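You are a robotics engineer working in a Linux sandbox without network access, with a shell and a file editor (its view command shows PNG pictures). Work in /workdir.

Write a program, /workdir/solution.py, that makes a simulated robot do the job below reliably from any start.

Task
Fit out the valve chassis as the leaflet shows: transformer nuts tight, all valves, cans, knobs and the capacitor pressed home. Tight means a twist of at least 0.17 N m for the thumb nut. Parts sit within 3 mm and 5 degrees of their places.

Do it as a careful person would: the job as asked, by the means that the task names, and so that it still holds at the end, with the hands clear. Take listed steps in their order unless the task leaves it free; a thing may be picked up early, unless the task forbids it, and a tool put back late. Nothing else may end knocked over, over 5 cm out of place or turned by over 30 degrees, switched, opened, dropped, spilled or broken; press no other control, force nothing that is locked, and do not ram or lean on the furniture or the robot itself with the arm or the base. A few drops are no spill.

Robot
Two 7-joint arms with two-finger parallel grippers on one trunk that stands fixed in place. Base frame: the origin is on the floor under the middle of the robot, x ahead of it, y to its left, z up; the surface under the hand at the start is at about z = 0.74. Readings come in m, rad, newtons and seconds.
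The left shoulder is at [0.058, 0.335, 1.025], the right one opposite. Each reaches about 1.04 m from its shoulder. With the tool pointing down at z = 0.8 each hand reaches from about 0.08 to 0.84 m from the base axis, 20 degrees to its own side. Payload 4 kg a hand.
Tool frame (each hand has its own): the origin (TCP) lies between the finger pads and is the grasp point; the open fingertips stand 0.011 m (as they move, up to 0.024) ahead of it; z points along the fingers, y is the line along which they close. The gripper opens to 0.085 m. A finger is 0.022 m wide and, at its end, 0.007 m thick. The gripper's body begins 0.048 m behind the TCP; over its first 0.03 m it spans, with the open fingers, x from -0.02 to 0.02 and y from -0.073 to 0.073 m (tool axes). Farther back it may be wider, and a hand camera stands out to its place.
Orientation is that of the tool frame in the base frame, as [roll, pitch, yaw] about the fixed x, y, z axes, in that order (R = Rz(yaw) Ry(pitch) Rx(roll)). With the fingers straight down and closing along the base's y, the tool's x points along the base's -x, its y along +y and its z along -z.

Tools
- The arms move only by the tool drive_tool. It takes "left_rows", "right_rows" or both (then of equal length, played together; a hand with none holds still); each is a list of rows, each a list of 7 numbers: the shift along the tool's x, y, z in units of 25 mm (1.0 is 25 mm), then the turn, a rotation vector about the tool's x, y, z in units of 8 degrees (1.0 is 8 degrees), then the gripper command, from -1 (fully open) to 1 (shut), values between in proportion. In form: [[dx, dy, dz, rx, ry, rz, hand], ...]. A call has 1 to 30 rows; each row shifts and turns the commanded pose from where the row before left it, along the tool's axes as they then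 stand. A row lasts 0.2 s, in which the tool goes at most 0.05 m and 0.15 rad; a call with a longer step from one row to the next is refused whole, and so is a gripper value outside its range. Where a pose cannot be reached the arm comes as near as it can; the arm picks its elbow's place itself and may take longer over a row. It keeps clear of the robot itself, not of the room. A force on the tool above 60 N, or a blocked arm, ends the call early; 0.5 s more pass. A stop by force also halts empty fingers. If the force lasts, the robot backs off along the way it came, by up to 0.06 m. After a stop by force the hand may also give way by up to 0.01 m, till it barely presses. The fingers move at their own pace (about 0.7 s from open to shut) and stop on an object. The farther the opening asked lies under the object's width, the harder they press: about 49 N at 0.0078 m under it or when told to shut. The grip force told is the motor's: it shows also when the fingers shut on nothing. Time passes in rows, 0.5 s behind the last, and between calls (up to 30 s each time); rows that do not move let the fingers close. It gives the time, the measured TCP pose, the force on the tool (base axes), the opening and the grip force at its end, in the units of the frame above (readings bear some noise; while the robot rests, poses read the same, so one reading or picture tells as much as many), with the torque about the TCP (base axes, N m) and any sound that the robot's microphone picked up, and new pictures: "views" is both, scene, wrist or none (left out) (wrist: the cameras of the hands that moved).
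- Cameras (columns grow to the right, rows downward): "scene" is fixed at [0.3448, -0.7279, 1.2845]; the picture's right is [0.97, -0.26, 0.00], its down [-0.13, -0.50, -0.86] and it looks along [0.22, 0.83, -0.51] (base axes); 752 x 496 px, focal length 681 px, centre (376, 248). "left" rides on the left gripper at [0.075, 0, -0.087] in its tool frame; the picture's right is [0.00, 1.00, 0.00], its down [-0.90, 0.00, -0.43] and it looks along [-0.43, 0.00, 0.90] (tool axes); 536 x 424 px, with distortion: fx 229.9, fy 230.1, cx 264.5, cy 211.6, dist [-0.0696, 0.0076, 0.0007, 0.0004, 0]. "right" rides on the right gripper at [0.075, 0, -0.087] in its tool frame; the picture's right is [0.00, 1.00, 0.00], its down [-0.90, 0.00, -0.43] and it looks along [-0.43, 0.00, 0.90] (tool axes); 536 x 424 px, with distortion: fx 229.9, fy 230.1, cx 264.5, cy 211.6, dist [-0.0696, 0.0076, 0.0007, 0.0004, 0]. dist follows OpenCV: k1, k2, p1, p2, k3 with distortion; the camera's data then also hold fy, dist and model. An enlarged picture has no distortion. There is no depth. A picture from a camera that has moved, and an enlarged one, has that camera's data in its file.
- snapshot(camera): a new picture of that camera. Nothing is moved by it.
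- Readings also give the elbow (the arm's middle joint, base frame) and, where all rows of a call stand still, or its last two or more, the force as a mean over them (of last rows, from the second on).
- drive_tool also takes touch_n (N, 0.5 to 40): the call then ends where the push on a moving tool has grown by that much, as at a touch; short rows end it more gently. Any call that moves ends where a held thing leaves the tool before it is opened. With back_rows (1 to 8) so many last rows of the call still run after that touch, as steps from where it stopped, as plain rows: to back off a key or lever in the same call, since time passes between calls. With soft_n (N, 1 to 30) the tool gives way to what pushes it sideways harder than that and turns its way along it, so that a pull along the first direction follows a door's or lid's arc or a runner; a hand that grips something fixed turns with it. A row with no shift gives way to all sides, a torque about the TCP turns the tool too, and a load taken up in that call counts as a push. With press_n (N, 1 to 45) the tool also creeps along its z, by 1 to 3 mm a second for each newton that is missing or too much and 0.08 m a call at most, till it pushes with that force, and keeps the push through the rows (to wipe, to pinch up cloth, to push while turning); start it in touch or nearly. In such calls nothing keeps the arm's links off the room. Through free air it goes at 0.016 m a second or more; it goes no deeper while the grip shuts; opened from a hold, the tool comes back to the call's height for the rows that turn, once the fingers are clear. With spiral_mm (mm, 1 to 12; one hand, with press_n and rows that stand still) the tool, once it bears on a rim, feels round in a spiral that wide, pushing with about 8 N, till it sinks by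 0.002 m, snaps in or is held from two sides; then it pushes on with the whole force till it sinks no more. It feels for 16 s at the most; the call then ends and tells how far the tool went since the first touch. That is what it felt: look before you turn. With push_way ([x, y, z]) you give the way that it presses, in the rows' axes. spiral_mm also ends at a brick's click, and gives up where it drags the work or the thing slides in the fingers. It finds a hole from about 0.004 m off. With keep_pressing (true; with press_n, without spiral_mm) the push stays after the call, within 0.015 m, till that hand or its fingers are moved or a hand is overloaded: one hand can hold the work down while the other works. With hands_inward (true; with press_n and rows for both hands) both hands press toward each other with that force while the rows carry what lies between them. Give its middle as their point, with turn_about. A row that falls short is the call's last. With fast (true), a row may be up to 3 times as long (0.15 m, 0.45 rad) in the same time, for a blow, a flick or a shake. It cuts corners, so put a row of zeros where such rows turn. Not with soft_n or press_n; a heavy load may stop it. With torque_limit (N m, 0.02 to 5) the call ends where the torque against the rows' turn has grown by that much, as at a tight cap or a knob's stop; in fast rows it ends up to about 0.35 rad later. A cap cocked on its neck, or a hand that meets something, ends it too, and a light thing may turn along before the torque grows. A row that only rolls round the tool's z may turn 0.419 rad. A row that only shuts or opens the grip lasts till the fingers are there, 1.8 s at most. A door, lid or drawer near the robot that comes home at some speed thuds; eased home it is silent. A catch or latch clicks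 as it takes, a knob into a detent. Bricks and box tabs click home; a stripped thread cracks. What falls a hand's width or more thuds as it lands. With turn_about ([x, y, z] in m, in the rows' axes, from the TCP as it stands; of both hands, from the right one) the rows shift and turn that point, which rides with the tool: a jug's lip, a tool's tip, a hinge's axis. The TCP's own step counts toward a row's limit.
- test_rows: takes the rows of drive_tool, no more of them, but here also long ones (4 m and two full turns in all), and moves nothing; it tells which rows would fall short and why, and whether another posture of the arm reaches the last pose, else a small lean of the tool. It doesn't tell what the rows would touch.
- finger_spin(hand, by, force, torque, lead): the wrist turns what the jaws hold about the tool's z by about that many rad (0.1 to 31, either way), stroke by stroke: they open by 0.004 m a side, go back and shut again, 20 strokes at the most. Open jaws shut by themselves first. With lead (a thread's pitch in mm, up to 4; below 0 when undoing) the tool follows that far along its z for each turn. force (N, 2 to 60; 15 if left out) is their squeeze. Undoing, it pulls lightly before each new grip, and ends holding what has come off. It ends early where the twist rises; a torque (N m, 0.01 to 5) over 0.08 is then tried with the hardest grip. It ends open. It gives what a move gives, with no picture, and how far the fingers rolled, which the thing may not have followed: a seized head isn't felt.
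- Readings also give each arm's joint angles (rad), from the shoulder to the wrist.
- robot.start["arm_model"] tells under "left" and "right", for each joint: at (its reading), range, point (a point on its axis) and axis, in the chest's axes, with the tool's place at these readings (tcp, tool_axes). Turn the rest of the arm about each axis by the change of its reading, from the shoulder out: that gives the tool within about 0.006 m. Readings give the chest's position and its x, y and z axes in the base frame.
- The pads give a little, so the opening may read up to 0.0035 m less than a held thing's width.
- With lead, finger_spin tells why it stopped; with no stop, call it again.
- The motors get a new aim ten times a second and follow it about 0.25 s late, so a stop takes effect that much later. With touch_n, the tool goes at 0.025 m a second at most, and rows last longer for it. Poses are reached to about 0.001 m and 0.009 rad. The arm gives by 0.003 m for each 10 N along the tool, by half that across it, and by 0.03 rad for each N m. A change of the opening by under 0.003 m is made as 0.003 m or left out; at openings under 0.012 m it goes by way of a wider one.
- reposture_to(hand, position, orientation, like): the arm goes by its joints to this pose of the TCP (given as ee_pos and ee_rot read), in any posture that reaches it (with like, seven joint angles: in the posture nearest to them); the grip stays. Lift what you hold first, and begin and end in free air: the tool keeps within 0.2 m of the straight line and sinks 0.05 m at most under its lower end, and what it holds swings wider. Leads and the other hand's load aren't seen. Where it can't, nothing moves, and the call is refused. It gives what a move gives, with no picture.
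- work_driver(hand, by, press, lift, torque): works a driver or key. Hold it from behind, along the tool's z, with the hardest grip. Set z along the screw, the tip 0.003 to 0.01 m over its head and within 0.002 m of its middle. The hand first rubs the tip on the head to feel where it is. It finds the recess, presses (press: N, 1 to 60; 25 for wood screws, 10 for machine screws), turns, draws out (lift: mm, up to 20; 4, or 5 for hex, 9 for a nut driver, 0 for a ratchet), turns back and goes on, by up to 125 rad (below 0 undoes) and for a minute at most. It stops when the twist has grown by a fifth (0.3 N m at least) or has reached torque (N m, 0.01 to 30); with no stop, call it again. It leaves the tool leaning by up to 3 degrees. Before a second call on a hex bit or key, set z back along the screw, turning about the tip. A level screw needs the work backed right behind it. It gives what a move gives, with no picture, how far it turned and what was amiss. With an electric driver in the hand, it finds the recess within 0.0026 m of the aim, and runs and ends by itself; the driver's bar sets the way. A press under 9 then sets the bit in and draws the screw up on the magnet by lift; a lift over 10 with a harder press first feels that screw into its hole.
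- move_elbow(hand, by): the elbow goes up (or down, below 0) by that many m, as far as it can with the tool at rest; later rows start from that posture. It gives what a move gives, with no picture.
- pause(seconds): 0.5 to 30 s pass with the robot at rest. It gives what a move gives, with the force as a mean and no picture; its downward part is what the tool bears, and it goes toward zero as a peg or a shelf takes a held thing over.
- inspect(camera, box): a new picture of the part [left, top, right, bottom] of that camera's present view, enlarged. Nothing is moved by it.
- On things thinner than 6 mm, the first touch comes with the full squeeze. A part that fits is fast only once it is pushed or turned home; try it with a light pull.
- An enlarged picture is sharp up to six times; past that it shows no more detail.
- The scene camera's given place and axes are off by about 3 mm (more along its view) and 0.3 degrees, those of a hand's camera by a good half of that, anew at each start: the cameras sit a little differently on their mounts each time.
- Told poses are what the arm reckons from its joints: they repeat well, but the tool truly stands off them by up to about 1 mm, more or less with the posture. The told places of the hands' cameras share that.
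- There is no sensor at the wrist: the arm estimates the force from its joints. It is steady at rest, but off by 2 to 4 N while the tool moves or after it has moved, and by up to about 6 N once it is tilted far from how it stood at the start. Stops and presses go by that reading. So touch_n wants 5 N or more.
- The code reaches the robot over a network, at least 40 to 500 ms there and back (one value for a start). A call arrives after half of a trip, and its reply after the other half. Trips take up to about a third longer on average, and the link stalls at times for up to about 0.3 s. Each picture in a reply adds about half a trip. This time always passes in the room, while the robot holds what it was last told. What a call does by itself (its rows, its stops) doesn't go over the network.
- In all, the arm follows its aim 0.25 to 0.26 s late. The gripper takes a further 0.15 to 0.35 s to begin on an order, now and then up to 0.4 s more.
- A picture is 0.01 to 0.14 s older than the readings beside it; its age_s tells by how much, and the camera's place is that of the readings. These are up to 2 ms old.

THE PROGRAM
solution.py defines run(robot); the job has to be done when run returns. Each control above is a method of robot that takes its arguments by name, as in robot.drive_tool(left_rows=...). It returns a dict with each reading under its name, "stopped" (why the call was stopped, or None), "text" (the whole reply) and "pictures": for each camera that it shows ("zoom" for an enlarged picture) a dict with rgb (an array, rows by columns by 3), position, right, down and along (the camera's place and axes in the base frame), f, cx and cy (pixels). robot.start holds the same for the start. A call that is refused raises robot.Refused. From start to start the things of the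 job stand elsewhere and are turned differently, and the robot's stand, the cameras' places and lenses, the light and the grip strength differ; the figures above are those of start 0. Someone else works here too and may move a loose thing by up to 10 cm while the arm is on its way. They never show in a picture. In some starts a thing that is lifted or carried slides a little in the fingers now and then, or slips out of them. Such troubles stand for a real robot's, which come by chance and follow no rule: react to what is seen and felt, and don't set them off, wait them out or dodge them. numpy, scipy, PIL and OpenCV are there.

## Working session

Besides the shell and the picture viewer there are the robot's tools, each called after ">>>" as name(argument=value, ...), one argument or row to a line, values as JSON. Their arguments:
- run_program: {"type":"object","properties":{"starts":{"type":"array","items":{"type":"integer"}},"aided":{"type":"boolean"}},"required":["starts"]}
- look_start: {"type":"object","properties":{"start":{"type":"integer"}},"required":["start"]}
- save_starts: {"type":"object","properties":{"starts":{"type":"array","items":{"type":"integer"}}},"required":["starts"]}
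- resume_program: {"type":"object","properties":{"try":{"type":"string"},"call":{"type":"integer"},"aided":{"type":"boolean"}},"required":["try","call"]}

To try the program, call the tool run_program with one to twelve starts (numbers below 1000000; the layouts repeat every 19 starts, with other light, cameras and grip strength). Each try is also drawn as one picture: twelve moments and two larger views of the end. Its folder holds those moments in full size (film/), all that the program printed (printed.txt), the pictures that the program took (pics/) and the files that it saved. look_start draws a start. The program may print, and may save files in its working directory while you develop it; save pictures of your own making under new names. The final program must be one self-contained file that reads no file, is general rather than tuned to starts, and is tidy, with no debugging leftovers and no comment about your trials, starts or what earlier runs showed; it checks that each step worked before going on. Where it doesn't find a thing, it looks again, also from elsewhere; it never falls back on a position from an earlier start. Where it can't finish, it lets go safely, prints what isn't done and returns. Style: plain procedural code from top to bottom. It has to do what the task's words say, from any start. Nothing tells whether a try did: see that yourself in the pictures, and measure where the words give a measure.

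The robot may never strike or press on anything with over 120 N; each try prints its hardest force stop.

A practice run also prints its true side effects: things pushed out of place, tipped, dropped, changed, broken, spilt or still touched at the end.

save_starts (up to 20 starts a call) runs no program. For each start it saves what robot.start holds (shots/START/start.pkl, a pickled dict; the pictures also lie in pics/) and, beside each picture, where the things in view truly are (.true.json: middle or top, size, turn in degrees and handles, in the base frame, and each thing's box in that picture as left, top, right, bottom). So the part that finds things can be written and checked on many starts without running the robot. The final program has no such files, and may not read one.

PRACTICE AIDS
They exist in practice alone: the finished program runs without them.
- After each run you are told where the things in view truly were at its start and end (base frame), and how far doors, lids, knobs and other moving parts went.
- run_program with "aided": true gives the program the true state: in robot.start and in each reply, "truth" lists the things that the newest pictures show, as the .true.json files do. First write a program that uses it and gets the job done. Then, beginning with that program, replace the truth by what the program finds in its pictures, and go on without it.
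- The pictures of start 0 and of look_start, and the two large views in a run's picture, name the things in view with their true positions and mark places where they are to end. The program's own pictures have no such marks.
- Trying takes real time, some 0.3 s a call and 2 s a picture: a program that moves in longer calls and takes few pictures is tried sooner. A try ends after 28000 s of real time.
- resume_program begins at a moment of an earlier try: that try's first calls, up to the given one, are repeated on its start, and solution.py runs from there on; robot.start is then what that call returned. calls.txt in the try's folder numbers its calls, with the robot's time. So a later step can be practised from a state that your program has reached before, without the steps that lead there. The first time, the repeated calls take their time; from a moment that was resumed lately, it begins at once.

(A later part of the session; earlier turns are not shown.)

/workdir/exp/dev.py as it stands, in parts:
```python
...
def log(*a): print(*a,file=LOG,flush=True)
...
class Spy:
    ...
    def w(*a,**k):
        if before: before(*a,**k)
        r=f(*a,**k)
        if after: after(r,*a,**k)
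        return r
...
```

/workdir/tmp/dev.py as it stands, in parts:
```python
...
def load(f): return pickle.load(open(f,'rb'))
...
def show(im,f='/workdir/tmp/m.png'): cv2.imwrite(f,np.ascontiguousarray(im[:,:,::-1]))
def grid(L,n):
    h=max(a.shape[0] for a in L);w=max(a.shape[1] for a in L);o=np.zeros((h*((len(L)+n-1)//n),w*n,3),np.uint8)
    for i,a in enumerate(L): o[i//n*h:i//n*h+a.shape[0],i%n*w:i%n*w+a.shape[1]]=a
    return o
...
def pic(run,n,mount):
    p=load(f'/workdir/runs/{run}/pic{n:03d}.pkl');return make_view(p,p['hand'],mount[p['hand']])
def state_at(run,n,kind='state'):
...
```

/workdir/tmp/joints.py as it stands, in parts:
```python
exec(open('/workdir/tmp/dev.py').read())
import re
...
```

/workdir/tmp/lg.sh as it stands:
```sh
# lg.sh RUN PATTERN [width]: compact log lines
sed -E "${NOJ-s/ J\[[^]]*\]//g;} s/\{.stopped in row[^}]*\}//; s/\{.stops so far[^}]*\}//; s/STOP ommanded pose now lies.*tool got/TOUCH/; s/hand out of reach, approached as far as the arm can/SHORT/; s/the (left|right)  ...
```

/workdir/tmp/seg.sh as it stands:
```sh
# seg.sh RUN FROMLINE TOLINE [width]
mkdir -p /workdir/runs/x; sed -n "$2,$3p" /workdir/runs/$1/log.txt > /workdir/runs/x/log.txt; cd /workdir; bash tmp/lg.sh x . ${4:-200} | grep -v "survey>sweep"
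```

```bash
cd /workdir && bash tmp/seg.sh 032_start311 97 113; bash tmp/seg.sh 032_start300 98 122;  bash tmp/seg.sh 032_start300 570 660 | grep -vE "^ (knob)"
```

```text
=== STEP 2 nut call 67 real 352
68 294.0 travel>raise_elbow move_ 0 {by: .03231235854644576} L [.4061 .1954 .8727] F[.0, 1.4, 1.3] w.0352 g.0 
69 301.1 travel 30 L [.4056 .4188 .8866] F[.2, 1.4, 2.4] w.0393 g.0 
70 303.3 travel 8 L [.4028 .4706 .8117] F[.1, 3.8, 2.4] w.0393 g.1 
 before nut [.4232 .4155 .748] ax[0. -0. -1.] fit .87
71 look_closely>look PIC left
 after nut [.4254 .4113 .748] ax[0. -0. -1.] fit .87
72 304.6 pick 1 L [.4119 .4468 .7911] F[-.3, 2.3, 2.0] w.0393 g.0 
73 306.8 feel_toward 7 {touch_n: 10} L [.4215 .4235 .766] F[-.2, 3.0, 3.0] w.0393 g.0 
74 308.1 close_on>set_grip 1 L [.4215 .4236 .7662] F[.0, 3.3, 3.2] w.0231 g53.8 
 picked left cost 23.8 way 1.8 aside True hold nut [.0035 -0. .0224] ax[.71 -0. .71] fit -1.00 recv None
75 309.9 lift 6 {touch_n: 9} L [.4209 .4246 .7913] F[.0, 2.6, -.3] w.0231 g53.5 
76 315.1 put_aside>travel 18 L [.6707 .4013 .7952] F[1.2, -1.8, 1.6] w.0231 g53.8 
77 317.5 put_aside 9 {touch_n: 7} L [.6699 .4016 .7647] F[.8, -1.0, 4.1] w.0231 g53.4 TOUCH 
78 318.6 put_aside>let_go>set_grip 1 L [.6698 .4016 .7646] F[1.2, -1.0, 3.7] w.0372 g.1 
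79 320.2 put_aside>withdraw 4 L [.6697 .4013 .8148] F[2.1, -.5, 3.2] w.0372 g.1 
!!! TROUBLE the nut had to be tipped over
67 look PIC left
68 143.7 approach 1 L [.592 .2032 .8715] F[-1.2, 1.2, -3.2] w.0231 g59.3 
 home [.5918 .2041 .8448] chassis [.5925 .0959 .74] -89.88
69 144.7 set_nut_on>drop_over_stud>lower 1 L [.5922 .2044 .8671] F[-.4, -.6, -1.8] w.0231 g58.5 
70 146.5 set_nut_on>drop_over_stud>lower 7 {touch_n: 6} L [.5932 .2039 .8504] F[.2, .1, .3] w.0231 g58.4 TOUCH 
71 147.9 set_nut_on>let_go>set_grip 1 L [.5919 .2038 .8505] F[-.3, .1, -.2] w.0315 g.0 
72 149.1 set_nut_on>withdraw 2 L [.5912 .2042 .8536] F[-.1, .8, -1.6] w.0315 g.1 
73 150.1 set_nut_on>tighten>feel_toward 1 {touch_n: 10} L [.5937 .2039 .8547] F[-.3, -.3, -.9] w.0315 g.0 
74 213.6 set_nut_on>tighten finge 0 {by: 20, force: 15, torque: .25, lead: .8} L [.5928 .2043 .8526] F[-1.0, -.7, .7] w.0351 g.1 {fingers rolled: 15.882, strokes: 6}
75 285.4 set_nut_on>tighten finge 0 {by: 20, force: 15, torque: .25, lead: .8} L [.5927 .2046 .8509] F[-.4, -.6, -1.9] w.0351 g.0 {fingers rolled: 15.708, strokes: 6}
76 325.1 set_nut_on>tighten finge 0 {by: 20, force: 15, torque: .25, lead: .8} L [.5924 .2045 .8507] F[-.7, -.4, -1.7] w.0351 g.0 STOP the twist at the wrist rose to the torque asked for {fingers roll
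77 326.3 withdraw 2 L [.5931 .2045 .8718] F[.7, .6, -2.1] w.0351 g.1 
=== STEP 2 nut call 77 real 381
78 328.1 travel>raise_elbow move_ 0 {by: .026841878605631253} L [.5928 .2041 .8717] F[-.3, .5, -.2] w.0351 g.1 
79 334.8 travel 27 L [.3604 .4623 .8312] F[-.9, .6, -.3] w.0393 g.1 
 before nut [.3435 .4517 .748] ax[0. 0. 1.] fit .88
80 look_closely>look PIC left
 after nut [.3433 .4523 .748] ax[0. 0. 1.] fit .88
81 336.6 pick 1 L [.3537 .4581 .8021] F[-.6, -.4, 1.0] w.0393 g.0 
82 338.9 feel_toward 8 {touch_n: 10} L [.3452 .4535 .768] F[-.8, .4, -.5] w.0393 g.1 
83 340.5 close_on>set_grip 1 L [.3454 .4535 .7682] F[-.9, .4, -.6] w.0 g45.8 
84 342.1 close_on>let_go>set_grip 1 L [.3454 .4535 .7682] F[-.9, .4, -.6] w.0348 g.0 
85 343.3 close_on 2 L [.357 .4603 .8169] F[-.6, .3, -.3] w.0348 g.0 
!!! TROUBLE the jaws did not close on a nut
=== STEP 14 coil can call 427 real 1370
428 1258.8 look_at_end>travel 8 L [.5022 .45 .8803] F[-.2, -.6, -1.1] w.0399 g.0 R [.4398 -.4614 .9794] F[-1.5, -.4, -.3] w.0603 g.0 
 before coil can [.4669 .501 .753] ax[-.69 .73 0.] fit .85
429 look_at_end>look_closely>look PIC left
 after coil can [.4667 .5009 .753] ax[-.69 .73 0.] fit .85
430 1264.7 travel 3 L [.4542 .5146 .83] F[.1, -.4, -2.0] w.0399 g.1 
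 before coil can [.4622 .5056 .753] ax[.69 -.73 -0.] fit .85
431 look_closely>look PIC left
 after coil can [.4629 .5055 .753] ax[.67 -.74 -0.] fit .85
432 1269.9 pick 1 L [.4544 .5151 .8005] F[-.7, -1.3, -1.2] w.0399 g.0 
433 1272.9 feel_toward 7 {touch_n: 10} L [.4538 .5152 .766] F[.0, .0, -.8] w.0399 g.0 
434 1274.3 close_on>set_grip 1 L [.4537 .5152 .7661] F[-.2, .0, -.5] w.0255 g59.0 
 picked left cost 5.8 way .0 aside False hold coil can [.013 0. .0125] ax[1. 0. 0.] fit -1.00 recv coil can [-.0025 0. .0339] ax[.14 0. -.99] fit -1.00
435 1276.3 lift 6 {touch_n: 9} L [.4537 .515 .7905] F[.0, -1.5, -2.2] w.0255 g.1 
436 1282.2 hand_over>travel 23 L [.5507 -.1807 .8209] F[.6, -.8, -.9] w.0255 g58.7 
437 1285.2 hand_over>travel 7 R [.5474 -.2592 .8794] F[-.5, -1.4, 1.0] w.0543 g.1 
438 1288.1 hand_over>feel_toward 10 {touch_n: 10} R [.5471 -.2232 .8434] F[.3, -2.1, .7] w.0543 g.0 
439 1290.2 hand_over>close_on>set_grip 1 R [.5473 -.2236 .8435] F[.7, -3.2, 1.8] w.0261 g58.7 
440 1291.6 hand_over>let_go>set_grip 1 L [.5503 -.1808 .8207] F[-.6, -.8, -.4] w.0459 g.0 
441 1292.9 hand_over 2 L [.5497 -.1386 .8631] F[-1.0, -.4, -1.7] w.0459 g.0 
442 1294.9 travel>raise_elbow move_ 0 {by: .02654447204238264} L [.5498 -.1389 .8628] F[-2.3, -.8, -1.6] w.0459 g.0 
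443 1299.9 travel 19 L [.4407 .5361 .9804] F[-1.6, -.7, -1.1] w.0459 g.0 R [.5884 .0926 .9533] F[.7, .6, -.2] w.0261 g58.5 
444 look PIC right
445 1301.4 approach 1 R [.5894 .092 .953] F[-.9, -.3, -.3] w.0261 g59.1 
 home [.5891 .092 .8485] chassis [.5926 .0947 .74] -89.47
446 1302.6 lower 2 R [.5894 .0921 .8672] F[-1.0, -1.0, .7] w.0261 g58.4 
447 1304.7 lower 7 {touch_n: 6} R [.5893 .0924 .848] F[-.2, -1.2, 1.7] w.0261 g58.3 TOUCH 
448 1306.5 press>push 5 {press_n: 38.478} R [.5877 .092 .8471] F[.2, -1.2, 30.9] w.0261 g58.9 
449 1309.2 press_harder>press>push 10 {press_n: 38.874} R [.5875 .0917 .8393] F[3.0, 1.6, 37.8] w.0261 g58.5 {heard: snap, stops so far: 1}
450 1310.4 press_harder>let_go>set_grip 1 R [.5839 .0929 .8222] F[6.5, 9.3, 17.0] w.0345 g1.9 
451 1312.6 withdraw 7 R [.5881 .0879 .9599] F[-.1, -1.0, .9] w.0345 g.0 {heard: pop, stops so far: 1}
!!! TROUBLE the coil can came out again
chassis [.5914 .0952 .74] -89.7098013313403 wall .748 [(leaflet, -1.0), (small rack, .94), (large rack, .91)]
 coil can [.5005 .2869 .753] ax[.59 .81 0.] fit .84
 coil can [.5914 .0961 .819] ax[0. 0. 1.] fit .55
=== STEP 14 coil can call 478 real 1511
479 1363.2 travel 10 L [.5908 .0959 .921] F[.1, -.4, -1.3] w.0327 g.0 R [.4399 -.4603 .9807] F[-.9, .3, .8] w.0603 g.0 
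 before coil can [.5914 .0961 .819] ax[0. 0. 1.] fit .55
480 look_closely>look PIC left
 after coil can [.5898 .0949 .819] ax[0. 0. 1.] fit .55
481 1365.8 pick 1 L [.59 .0939 .8905] F[.5, -1.8, -1.0] w.0327 g.1 
482 1368.9 feel_toward 8 {touch_n: 10} L [.5903 .095 .8539] F[-.2, -1.6, -1.1] w.0327 g.1 
483 1370.3 close_on>set_grip 1 L [.5901 .095 .854] F[-1.5, -1.2, -.8] w.0255 g59.1 
 picked left cost 4.2 way 2.0 aside False hold coil can [0. 0. .0358] ax[0. 0. -1.] fit -1.00 recv None
484 1371.7 lift 6 {touch_n: 9} L [.5901 .095 .854] F[-1.0, -.5, -1.1] w.0255 g59.5 TOUCH 
485 1372.6 lift 1 L [.59 .095 .854] F[-.8, -.7, -1.1] w.0255 g58.6 
486 1375.4 finish_in_place>press_harder>press>push 10 {press_n: 38.676} L [.5896 .0954 .8454] F[3.6, -3.2, 35.5] w.0255 g58.6 
487 1377.2 finish_in_place>press_harder>let_go>set_grip 1 L [.5896 .0953 .8452] F[-.9, -1.2, -1.3] w.0339 g.1 
488 1378.6 finish_in_place>press_harder>withdraw 3 L [.5872 .0952 .8862] F[.1, -1.6, -2.1] w.0339 g.1 
489 1380.0 finish_in_place>press_harder>set_grip 1 L [.5874 .095 .8862] F[.1, -1.5, -1.8] w.0 g45.4 
490 1381.0 finish_in_place>press_harder>lower 1 L [.5896 .0947 .8851] F[1.2, -1.9, -1.8] w.0 g45.1 
491 1383.1 finish_in_place>press_harder>lower 6 {touch_n: 6} L [.5901 .0949 .8677] F[.1, -1.1, .5] w.0 g49.1 TOUCH 
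492 1386.9 finish_in_place>press_harder>press>push 15 {press_n: 45} L [.589 .0952 .8669] F[-.8, -.7, 47.8] w.0 g49.1 
!!! TROUBLE the coil can does not snap in
493 1388.6 finish_in_place>withdraw 4 L [.5917 .0946 .9213] F[.3, -.4, -1.1] w.0 g44.9 
=== STEP 15 coil can call 493 real 1579
494 1392.4 look_at_end>travel 5 L [.4635 .2419 .8822] F[.4, -1.4, -1.6] w.0399 g.0 
 before coil can [.5005 .2869 .753] ax[.59 .81 0.] fit .84
495 look_at_end>look_closely>look PIC left
 after coil can [.4997 .2869 .753] ax[.62 .79 0.] fit .84
496 1395.9 travel 2 L [.5009 .2873 .8381] F[.0, -1.1, -3.1] w.0399 g.1 
 before coil can [.4997 .2869 .753] ax[.62 .79 0.] fit .84
```

```bash
cd /workdir && grep -E "^(44[7-9]|45[01]) " runs/032_start300/log.txt | cut -c1-420; echo; grep -l "'pop'" runs/0{2,3}*/log.txt; cat > tmp/jumps.py <<'E'
import re,sys,glob
import numpy as np
n=0
for d in sorted(glob.glob('/workdir/runs/0*')):
    name=d.split('/')[-1]
    if int(name[:3])<int(sys.argv[1]): continue
    try: L=open(d+'/log.txt').read().split('\n')
    except: continue
    prev=None
    for l in L:
        if l.startswith('=== STEP'): kind=' '.join(l.split()[3:]).split(' call')[0]
        m=re.search(r'[LR] \[(.*?)\] F\[(.*?)\] w(\S+) g(\S+)',l)
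        if not m: continue
        p=np.array(m[1].split(),float);F=np.array(m[2].split(','),float)
        if 'let_go' in l and prev and 'push' in prev[0]:
            n+=1
            dz=1000*(p-prev[1])
            if np.linalg.norm(dz)>float(sys.argv[2]): print(name,l.split()[0],kind,dz.round(1),F,'before',prev[2],'slid',round(1000*(prev[1][2]-prev[3]),1),'harder' in l,prev[0][-50:])
        prev=(l,p,F,prev[1][2] if prev else 0)
print(n)
E
python3 tmp/jumps.py 20 2
```

```text
447 1304.7 press_home>lower drive 7 {'touch_n': 6} R [0.5893 0.0924 0.848 ] F[-0.2, -1.2, 1.7] w0.0261 g58.3 J[ 0.64  0.96 -0.02  0.98 -0.05  1.08  0.43] STOP ommanded pose now lies on the row's line, as far along as the tool got {'stops so far': 1, 'stopped in row 6 (right hand)': "the force on the tool changed by as much as was asked; the commanded pose now lies on the row's line, as far along as the tool got"}
448 1306.5 press_home>press>push drive 5 {'press_n': 38.478} R [0.5877 0.092  0.8471] F[0.2, -1.2, 30.9] w0.0261 g58.9 J[ 0.64  0.93 -0.02  1.05 -0.05  1.    0.43]  {'stops so far': 1}
449 1309.2 press_home>press_harder>press>push drive 10 {'press_n': 38.874} R [0.5875 0.0917 0.8393] F[3.0, 1.6, 37.8] w0.0261 g58.5 J[ 0.63  0.93 -0.03  1.09 -0.05  0.95  0.44]  {'heard': 'snap', 'stops so far': 1}
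450 1310.4 press_home>press_harder>let_go>set_grip drive 1  R [0.5839 0.0929 0.8222] F[6.5, 9.3, 17.0] w0.0345 g1.9 J[ 0.65  0.96 -0.02  1.07 -0.04  0.96  0.43]  {'stops so far': 1}
451 1312.6 withdraw drive 7  R [0.5881 0.0879 0.9599] F[-0.1, -1.0, 0.9] w0.0345 g0.0 J[ 0.63  0.87 -0.03  0.81 -0.04  1.34  0.41]  {'heard': 'pop', 'stops so far': 1}

runs/028_start56/log.txt
runs/032_start300/log.txt
runs/032_start309/log.txt
024_start104 413 capacitor [ -6.8  -9.2 -34.9] [-3.1 -1.  -1. ] before [ 2.2  4.1 34.3] slid -4.3 False F[2.2, 4.1, 34.3] w0.0308 g51.8  {'heard': 'snap'}
024_start117 303 knob [ -5.9  -3.4 -15.4] [ 0.  -0.2  2.6] before [-4.  -9.5 46.2] slid -0.2 True .0128  0.8271] F[-4.0, -9.5, 46.2] w0.0251 g62.6  
025_start22 357 screening can [-0.5  0.6 -2.6] [2.5 0.6 1.1] before [ 3.4 -1.1 23. ] slid -7.4 False [3.4, -1.1, 23.0] w0.0252 g53.3  {'heard': 'snap'}
032_start300 450 coil can [ -3.6   1.2 -17.1] [ 6.5  9.3 17. ] before [ 3.   1.6 37.8] slid -7.8 True  0.95  0.44]  {'heard': 'snap', 'stops so far': 1}
032_start309 385 coil can [ -7.6  -6.7 -30.9] [ 0.9 -1.1  2.6] before [ 0.8  0.1 34.6] slid -2.1 True   0.28  1.1  -0.33  0.98  0.47]  {'heard': 'snap'}
774
```

```bash
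cd /workdir && grep -n "'pop'" runs/028_start56/log.txt runs/032_start309/log.txt | cut -c1-250; n=$(grep -n "^380 " runs/032_start309/log.txt | cut -d: -f1); NOJ='' bash tmp/seg.sh 032_start309 $((n-4)) $((n+14)) 260;  n=$(grep -n "^410 " runs/024_start104/log.txt | cut -d: -f1); bash tmp/seg.sh 024_start104 $((n-4)) $((n+8)) 260; n=$(grep -n "^300 " runs/024_start117/log.txt | cut -d: -f1); bash tmp/seg.sh 024_start117 $((n-4)) $((n+8)) 260
```

```text
runs/028_start56/log.txt:442:288 537.9 press_home>lower drive 13 {'touch_n': 6} L [ 0.5224 -0.0175  0.8772] F[1.6, 1.2, -6.2] w0.0184 g66.8 J[ 0.84  0.77  0.38  1.3  -0.3   1.09  0.65] STOP ommanded pose now lies on the row's line, as far along as th
runs/028_start56/log.txt:608:402 751.4 lift drive 6 {'touch_n': 9} L [ 0.517  -0.0114  0.8441] F[0.5, 0.0, 1.4] w0.0252 g66.6 J[ 0.77  0.81  0.24  1.32 -0.2   1.04  0.72] STOP ommanded pose now lies on the row's line, as far along as the tool got {'h
runs/032_start309/log.txt:514:385 1090.5 press_home>press_harder>let_go>set_grip drive 1  R [0.491  0.1756 0.8144] F[0.9, -1.1, 2.6] w0.0343 g0.3 J[ 0.97  0.97  0.28  1.1  -0.32  0.99  0.46]  {'heard': 'pop'}
376 1073.8 hand_over 2 L [.6093 .0103 .862] F[-.9, 1.8, -.8] w.046 g.1 J[.37 .9 .34 1.43 -1.24 1.14 -.99] 
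377 1078.6 travel 16 L [.4399 .4792 .98] F[-1.5, .4, -.7] w.046 g.1 J[.02 .32 .53 1.73 -.18 1.14 .56] 
378 1081.8 travel 13 R [.499 .1835 .9531] F[-1.9, -1.1, -.9] w.026 g51.0 J[.97 .88 .34 .83 -.31 1.34 .41] 
379 look PIC right
380 1082.7 approach 1 R [.4994 .1842 .9536] F[-.3, -1.2, -1.8] w.026 g50.9 J[.97 .88 .34 .82 -.31 1.35 .41] 
 home [.4992 .1843 .8487] chassis [.4985 .1874 .74] 79.33
381 1083.6 lower 2 R [.4993 .1848 .8676] F[-2.3, -2.2, -.4] w.026 g50.9 J[.97 .94 .3 .98 -.32 1.13 .44] 
382 1085.5 lower 7 {touch_n: 6} R [.4992 .1835 .8509] F[-1.9, -1.7, -1.3] w.026 g50.2 J[.96 .95 .29 1. -.32 1.09 .45] TOUCH 
383 1087.0 press>push 5 {press_n: 33.132000000000005} R [.4979 .1821 .8474] F[-1.9, -1.5, 25.6] w.026 g50.9 J[.97 .93 .29 1.07 -.32 1.02 .46] 
384 1089.5 press_harder>press>push 10 {press_n: 33.594} R [.4986 .1823 .8453] F[.8, .1, 34.6] w.026 g50.2 J[.97 .92 .28 1.1 -.33 .98 .47] {heard: snap}
385 1090.5 press_harder>let_go>set_grip 1 R [.491 .1756 .8144] F[.9, -1.1, 2.6] w.0343 g.3 J[.97 .97 .28 1.1 -.32 .99 .46] {heard: pop}
386 1092.4 withdraw 7 R [.4947 .1792 .9736] F[-1.9, -.9, -2.7] w.0343 g.1 J[.95 .85 .29 .81 -.26 1.38 .39] 
=== STEP 15 coil can call 386 real 1210
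387 1098.3 look_at_end>travel 14 L [.7366 .4259 .8767] F[-.7, -.5, .6] w.04 g.1 J[.14 1.08 .51 .7 -.16 1.38 .13] R [.4411 -.4584 .9801] F[-2.5, -1.2, -1.7] w.0343 g.0 J[.25 .34 .77 1.76 -.26 1.15 .61] 
 before coil can [.6794 .4616 .753] ax[-1. -0. -0.] fit .87
388 look_at_end>look_closely>look PIC left
 after coil can [.684 .4618 .753] ax[-1. -.06 -0.] fit .87
389 1101.4 travel 3 L [.6764 .462 .8312] F[-1.6, -.7, .2] w.04 g.1 J[-.04 .97 .39 1.05 -.35 1.18 .34] 
 before coil can [.6775 .4614 .753] ax[1. .06 0.] fit .87
407 look PIC right
408 1543.3 approach 1 R [.5198 .2185 .9151] F[-3.2, -.1, -2.1] w.0308 g52.6 
 home [.5195 .219 .8528] chassis [.5582 .1059 .74] -98.55
409 1544.8 lower 1 R [.5196 .219 .873] F[-1.3, -1.2, -1.0] w.0308 g51.6 
410 1546.5 lower 7 {touch_n: 6} R [.5203 .2197 .8577] F[-2.8, -.2, -.1] w.0308 g52.0 TOUCH 
411 1548.1 press>push 5 {press_n: 34.32} R [.5189 .2179 .855] F[-1.7, .5, 25.2] w.0308 g52.1 
412 1550.6 press>push 10 {press_n: 34.32} R [.518 .2174 .8507] F[2.2, 4.1, 34.3] w.0308 g51.8 {heard: snap}
413 1552.5 let_go>set_grip 1 R [.5112 .2082 .8158] F[-3.1, -1.0, -1.0] w.0392 g.1 
414 1554.1 withdraw 5 R [.515 .2138 .9367] F[-1.9, 1.0, -.9] w.0392 g.0 
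=== STEP 4 large valve call 414 real 5721
415 1558.4 travel 12 R [.4854 -.2936 .8311] F[-.7, .6, .5] w.0451 g.1 
 before large valve [.4948 -.2939 .7555] ax[1. .03 0.] fit .70
416 look_closely>look PIC right
296 756.6 lower 7 {touch_n: 6} R [.5837 -.006 .832] F[-.9, -.7, 1.4] w.0251 g63.7 TOUCH 
297 758.4 press>push 5 {press_n: 42.042} R [.5798 -.0092 .8292] F[-6.1, -2.2, 35.6] w.0251 g63.1 
298 759.5 withdraw 2 R [.5837 -.0078 .8362] F[-1.0, -1.9, .0] w.0251 g62.8 
299 760.4 lower 1 R [.585 -.0067 .8398] F[-1.4, -1.0, .3] w.0251 g62.6 
300 761.9 lower 7 {touch_n: 6} R [.5857 -.0053 .8318] F[-1.7, .2, 1.2] w.0251 g62.8 TOUCH 
301 763.7 press>push 5 {press_n: 41.448} R [.5816 -.0124 .8273] F[-5.3, -7.7, 33.2] w.0251 g62.6 
302 766.4 press>push 10 {press_n: 41.448} R [.5813 -.0128 .8271] F[-4.0, -9.5, 46.2] w.0251 g62.6 
303 767.7 press_harder>let_go>set_grip 1 R [.5754 -.0162 .8117] F[.0, -.2, 2.6] w.0332 g.0 STOP s are from after the stop); the commanded pose is now the measured one 
304 769.0 press_harder>withdraw 3 R [.5843 -.0126 .8746] F[.1, -.7, -.2] w.0332 g.0 
305 770.6 press_harder>set_grip 1 R [.5844 -.0122 .8745] F[.0, -.6, -.1] w.0 g46.5 
306 771.5 press_harder>lower 1 R [.5948 -.0048 .8486] F[-.3, 1.2, .0] w.0 g46.5 
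307 773.5 press_harder>lower 6 {touch_n: 6} R [.5936 -.0057 .8306] F[.1, 1.0, .1] w.0 g47.0 TOUCH 
308 777.2 press_harder>press>push 15 {press_n: 45} R [.5882 -.0117 .8267] F[-10.7, -9.1, 51.6] w.0 g46.8 
```

```bash
cd /workdir
cat > tmp/gives.py <<'E'
import re,sys,glob
import numpy as np
rows=[]
for d in sorted(glob.glob('/workdir/runs/0*')):
    name=d.split('/')[-1]
    if int(name[:3])<int(sys.argv[1]): continue
    try: L=open(d+'/log.txt').read().split('\n')
    except: continue
    seq=[];hover=None
    for l in L:
        if l.startswith('=== STEP'): kind=' '.join(l.split()[3:]).split(' call')[0]
        m=re.search(r'[LR] \[(.*?)\] F\[(.*?)\] w(\S+) g(\S+)',l)
        if not m: continue
        p=np.array(m[1].split(),float);F=np.array(m[2].split(','),float);fn=l.split()[2]
        if fn=='approach': hover=p
        seq.append((fn,p,F,l))
        if fn=='withdraw' and len(seq)>3 and 'let_go' in seq[-2][0] and 'push' in seq[-3][0] and 'STOP' not in seq[-3][3]:
            est=seq[-3][2][2]/1.5*.95; err=1000*(p[2]-hover[2]); jump=1000*(seq[-3][1][2]-seq[-2][1][2])
            rows.append((est-err+jump,seq[-3][2][2],jump,'push' in seq[-4][0],name,l.split()[0],kind,1000*(seq[-4][1][2]-seq[-3][1][2])))
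A=np.array([r[:4] for r in rows],float)
for two in (0,1):
    B=A[A[:,3]==two];print('second press' if two else 'first',len(B),'give',np.percentile(B[:,0],[0,5,25,50,75,95,100]).round(1),'mm/N',np.percentile(B[:,0]/np.maximum(B[:,1],1),[0,5,25,50,75,95,100]).round(2))
for r in sorted(rows,reverse=True)[:25]: print(np.round(r[:3],1),*r[3:7],round(r[7],1))
print()
for r in sorted(rows,key=lambda r:r[0]/max(r[1],1))[:12]: print(np.round(r[:3],1),*r[3:7],round(r[7],1))
E
python3 tmp/gives.py 25
```

```text
first 396 give [ 2.1 15.  18.6 20.8 22.5 25.7 29. ] mm/N [0.44 0.5  0.64 0.75 0.84 0.99 2.14]
second press 30 give [18.2 18.4 22.  25.5 27.7 31.9 34.1] mm/N [0.55 0.58 0.68 0.8  0.86 0.94 0.95]
[34.1 37.8 17.1] True 032_start300 451 coil can 7.8
[32.8 34.6 30.9] True 032_start309 386 coil can 2.1
[30.8 37.9  0.1] True 025_start22 437 knob 1.5
[30.5 35.3 -0.2] True 032_start306 329 screening can 16.2
[29.1 31.9  0.1] True 030_start210 411 coil can 1.2
[29.  31.6 -0.2] False 028_start56 420 knob 1.2
[28.5 31.4  0.1] True 030_start211 456 coil can 0.5
[28.3 34.4  0.1] True 030_start224 450 knob 1.4
[28.3 27.6 -0.1] False 030_start219 376 coil can 1.9
[28.2 29.5  0. ] False 032_start300 333 screening can 1.5
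[28.  30.   0.1] True 030_start216 361 coil can 1.0
[27.9 24.1  0. ] False 032_start301 417 coil can 1.6
[27.7 34.   0.2] False 025_start21 376 coil can 1.8
[27.7 25.9  0.1] False 030_start219 319 screening can 1.3
[27.2 29.9  0. ] False 029_start206 438 coil can 1.4
[27.  28.6  0. ] False 029_start207 399 coil can 1.6
[26.9 35.4  0. ] False 029_start202 287 screening can 1.7
[26.9 30.1  0.1] False 032_start311 516 coil can 1.9
[26.8 32.6  0.1] True 029_start201 334 coil can 1.5
[26.7 30.8  0.1] False 030_start219 297 screening can 1.1
[26.7 31.4  0. ] False 029_start207 450 knob 1.7
[26.5 27.3 -0.1] False 029_start206 382 screening can 1.7
[26.5 29.3 -0.2] False 029_start207 422 coil can 1.5
[26.4 32.6  0. ] False 025_start122 320 knob 1.9
[26.3 33.1  0.1] True 029_start204 345 screening can 1.0

[11.7 26.4  0. ] False 030_start214 153 large valve 4.9
[15.9 35.1  0. ] False 032_start309 190 tall valve 6.1
[12.2 26.7  0. ] False 030_start213 400 knob 1.8
[12.6 27.5  0.1] False 030_start214 194 tall valve 6.0
[14.5 31.6  0.1] False 030_start210 223 small valve 6.9
[11.4 24.8  0. ] False 030_start214 174 tall valve 8.3
[12.6 27.2  0. ] False 030_start213 205 tall valve 7.7
[16.5 35.4  0. ] False 032_start311 334 small valve 6.4
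[18.7 40.   0.1] False 030_start219 143 large valve 6.2
[17.5 36.9 -0.1] False 029_start206 360 screening can 1.8
[18.1 37.8  0. ] False 030_start219 163 tall valve 6.8
[16.5 33.9  0. ] False 032_start301 180 tall valve 6.8
```

```bash
cd /workdir && sed -n 30,62p runs/031_start306/calls.txt | tr '\n' ';'; echo; ls runs/031_start306/pics/*.png | sed -n 20,34p | xargs -n1 basename | tr '\n' ' '; ls runs/031_start306/film; bash tmp/seg.sh 032_start304 790 925 | cut -c1-170
```

```text
30 51.4 s drive_tool;31 51.8 s inspect;32 56.9 s drive_tool;33 57.2 s inspect;34 64.0 s drive_tool;35 64.3 s inspect;36 93.5 s drive_tool;37 93.8 s inspect;38 98.0 s drive_tool;39 98.4 s inspect;40 98.9 s inspect;41 101.8 s drive_tool;42 102.1 s inspect;43 102.6 s inspect;44 104.6 s drive_tool;45 104.9 s inspect;46 105.5 s inspect;47 108.1 s drive_tool;48 108.4 s inspect;49 109.0 s inspect;50 111.4 s drive_tool;51 111.7 s inspect;52 112.2 s inspect;53 114.9 s drive_tool;54 115.2 s inspect;55 115.7 s inspect;56 118.6 s drive_tool;57 118.9 s inspect;58 119.4 s inspect;59 122.3 s drive_tool;60 122.6 s inspect;61 123.2 s inspect;62 125.9 s drive_tool;
031_zoom.png 032_zoom.png 035_zoom.png 038_zoom.png 041_zoom.png 044_zoom.png 047_zoom.png 049_zoom.png 050_zoom.png 053_zoom.png 054_zoom.png 057_zoom.png 058_zoom.png 060_zoom.png 061_zoom.png 00_0s.png
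01_26s.png
02_57s.png
03_99s.png
04_126s.png
05_180s.png
06_382s.png
07_594s.png
08_733s.png
09_858s.png
10_1062s.png
11_1307s.png
chassis [.4998 .1131 .74] -25.175034118491613 wall .75 [(leaflet, -1.0), (small rack, .96), (large rack, .89)]
 knob [.5861 .5953 .749] ax[0. 0. 1.] fit .91
 knob [.8202 .4279 .749] ax[0. 0. 1.] fit .90
=== STEP 15 coil can call 642 real 1793
!!! TROUBLE no loose coil can is to be seen
chassis [.4996 .1133 .74] -25.209750178848406 wall .752 [(leaflet, -1.0), (small rack, .96), (large rack, .96)]
 knob [.5862 .5952 .749] ax[0. 0. 1.] fit .92
 coil can [.9293 .6511 .753] ax[-.23 .97 0.] fit .62
 knob [.8199 .4282 .749] ax[0. 0. 1.] fit .90
=== STEP 15 coil can call 669 real 1846
670 1512.0 look_at_end>travel 10 L [.8905 .5753 .868] F[-.4, -1.1, -1.4] w.0701 g.2 R [.4396 -.4595 .9798] F[-.7, .6, -.3] w.06 g.3 
 before coil can [.9293 .6511 .753] ax[-.23 .97 0.] fit .62
671 look_at_end>look_closely>look PIC left
 after coil can [.9328 .6509 .753] ax[.1 1. 0.] fit .62
672 1514.6 travel 6 L [.877 .652 .8095] F[2.2, .2, -2.7] w.0701 g.0 
 before coil can [.9334 .6574 .753] ax[-.1 -1. -0.] fit .62
673 look_closely>look PIC left
 after coil can [.9437 .6634 .753] ax[-.13 -.99 -0.] fit .62
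674 1516.2 pick 1 L [.909 .6605 .7885] F[.9, -1.3, -2.1] w.0701 g.2 
675 1519.2 feel_toward 8 {touch_n: 10} L [.9351 .6634 .7643] F[1.5, -.5, -.1] w.0701 g.3 
676 1520.8 close_on>set_grip 1 L [.9345 .6636 .7648] F[-.2, -.2, -.8] w.0 g39.2 STOP e held thing left the tool; the commanded pose is now the measured one 
677 1522.4 close_on>let_go>set_grip 1 L [.9344 .6633 .7647] F[.0, .2, -1.9] w.0665 g.0 
678 1523.5 close_on 2 L [.898 .6604 .7993] F[.2, -1.1, -2.2] w.0665 g.1 
!!! TROUBLE the jaws did not close on a coil can
chassis [.4999 .1135 .74] -25.13082107151593 wall .692 [(leaflet, -1.0), (small rack, .91), (large rack, .82)]
 knob [.8201 .4282 .749] ax[0. 0. 1.] fit .88
 knob [.5869 .595 .749] ax[0. 0. 1.] fit .87
 coil can [.5689 .0775 .819] ax[0. 0. 1.] fit .64
=== STEP 15 coil can call 705 real 1921
706 1568.1 travel 7 L [.5693 .0777 .9103] F[-.7, .1, -.1] w.0404 g.1 R [.4405 -.4608 .9794] F[-.4, .2, .7] w.06 g.0 
 before coil can [.5689 .0775 .819] ax[0. 0. 1.] fit .64
707 look_closely>look PIC left
 after coil can [.5618 .0858 .819] ax[0. 0. 1.] fit .64
708 1571.9 travel 8 L [.5618 .0859 .9192] F[-1.5, -.6, -1.2] w.0404 g.1 
 before coil can [.5618 .0858 .819] ax[0. 0. 1.] fit .64
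709 look_closely>look PIC left
 after coil can [.5712 .0778 .819] ax[0. 0. 1.] fit .64
710 1575.3 travel 8 L [.5711 .0784 .911] F[-2.5, .1, -.5] w.0404 g.1 
 before coil can [.5712 .0778 .819] ax[0. 0. 1.] fit .64
711 look_closely>look PIC left
 after coil can [.5613 .0855 .819] ax[0. 0. 1.] fit .64
712 1580.8 travel 16 L [.5448 .0827 .9088] F[-.2, -1.4, -1.2] w.0404 g.1 
 before coil can [.5613 .0855 .819] ax[0. 0. 1.] fit .64
713 look_closely>look PIC left
 after coil can [.5681 .0754 .819] ax[0. 0. 1.] fit .64
714 1583.5 travel>raise_elbow move_ 0 {by: .027815834414217422} L [.5445 .0824 .9089] F[-.3, -1.1, -.5] w.0404 g.0 
715 1587.3 travel 16 L [.5679 .0753 .9109] F[-1.2, -.6, -.8] w.0404 g.0 
 before coil can [.5681 .0754 .819] ax[0. 0. 1.] fit .64
716 look_closely>look PIC left
 after coil can [.5617 .0863 .819] ax[0. 0. 1.] fit .64
!!! TROUBLE the coil can looks different each time
```

```bash
cd /workdir && python3 - <<'E'
exec(open('/workdir/tmp/dev.py').read())
R='/workdir/runs/032_start304/'
L=[]
for n in (671,673,707,709):
    p=load(R+f'pic{n:03d}.pkl');im=p['rgb'].copy();cv2.putText(im,str(n),(3,14),0,.5,(255,255,0),1);L.append(im)
for f in ('pics/044_zoom.png','pics/047_zoom.png','film/03_99s.png'):
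    im=cv2.imread('/workdir/runs/031_start306/'+f)[:,:,::-1].copy();im=im[:424,50:586] if 'film' in f else im;im=np.ascontiguousarray(im);cv2.putText(im,f,(3,14),0,.5,(255,255,0),1);L.append(im)
show(grid(L,3))
E
```

```text
(no output)
```

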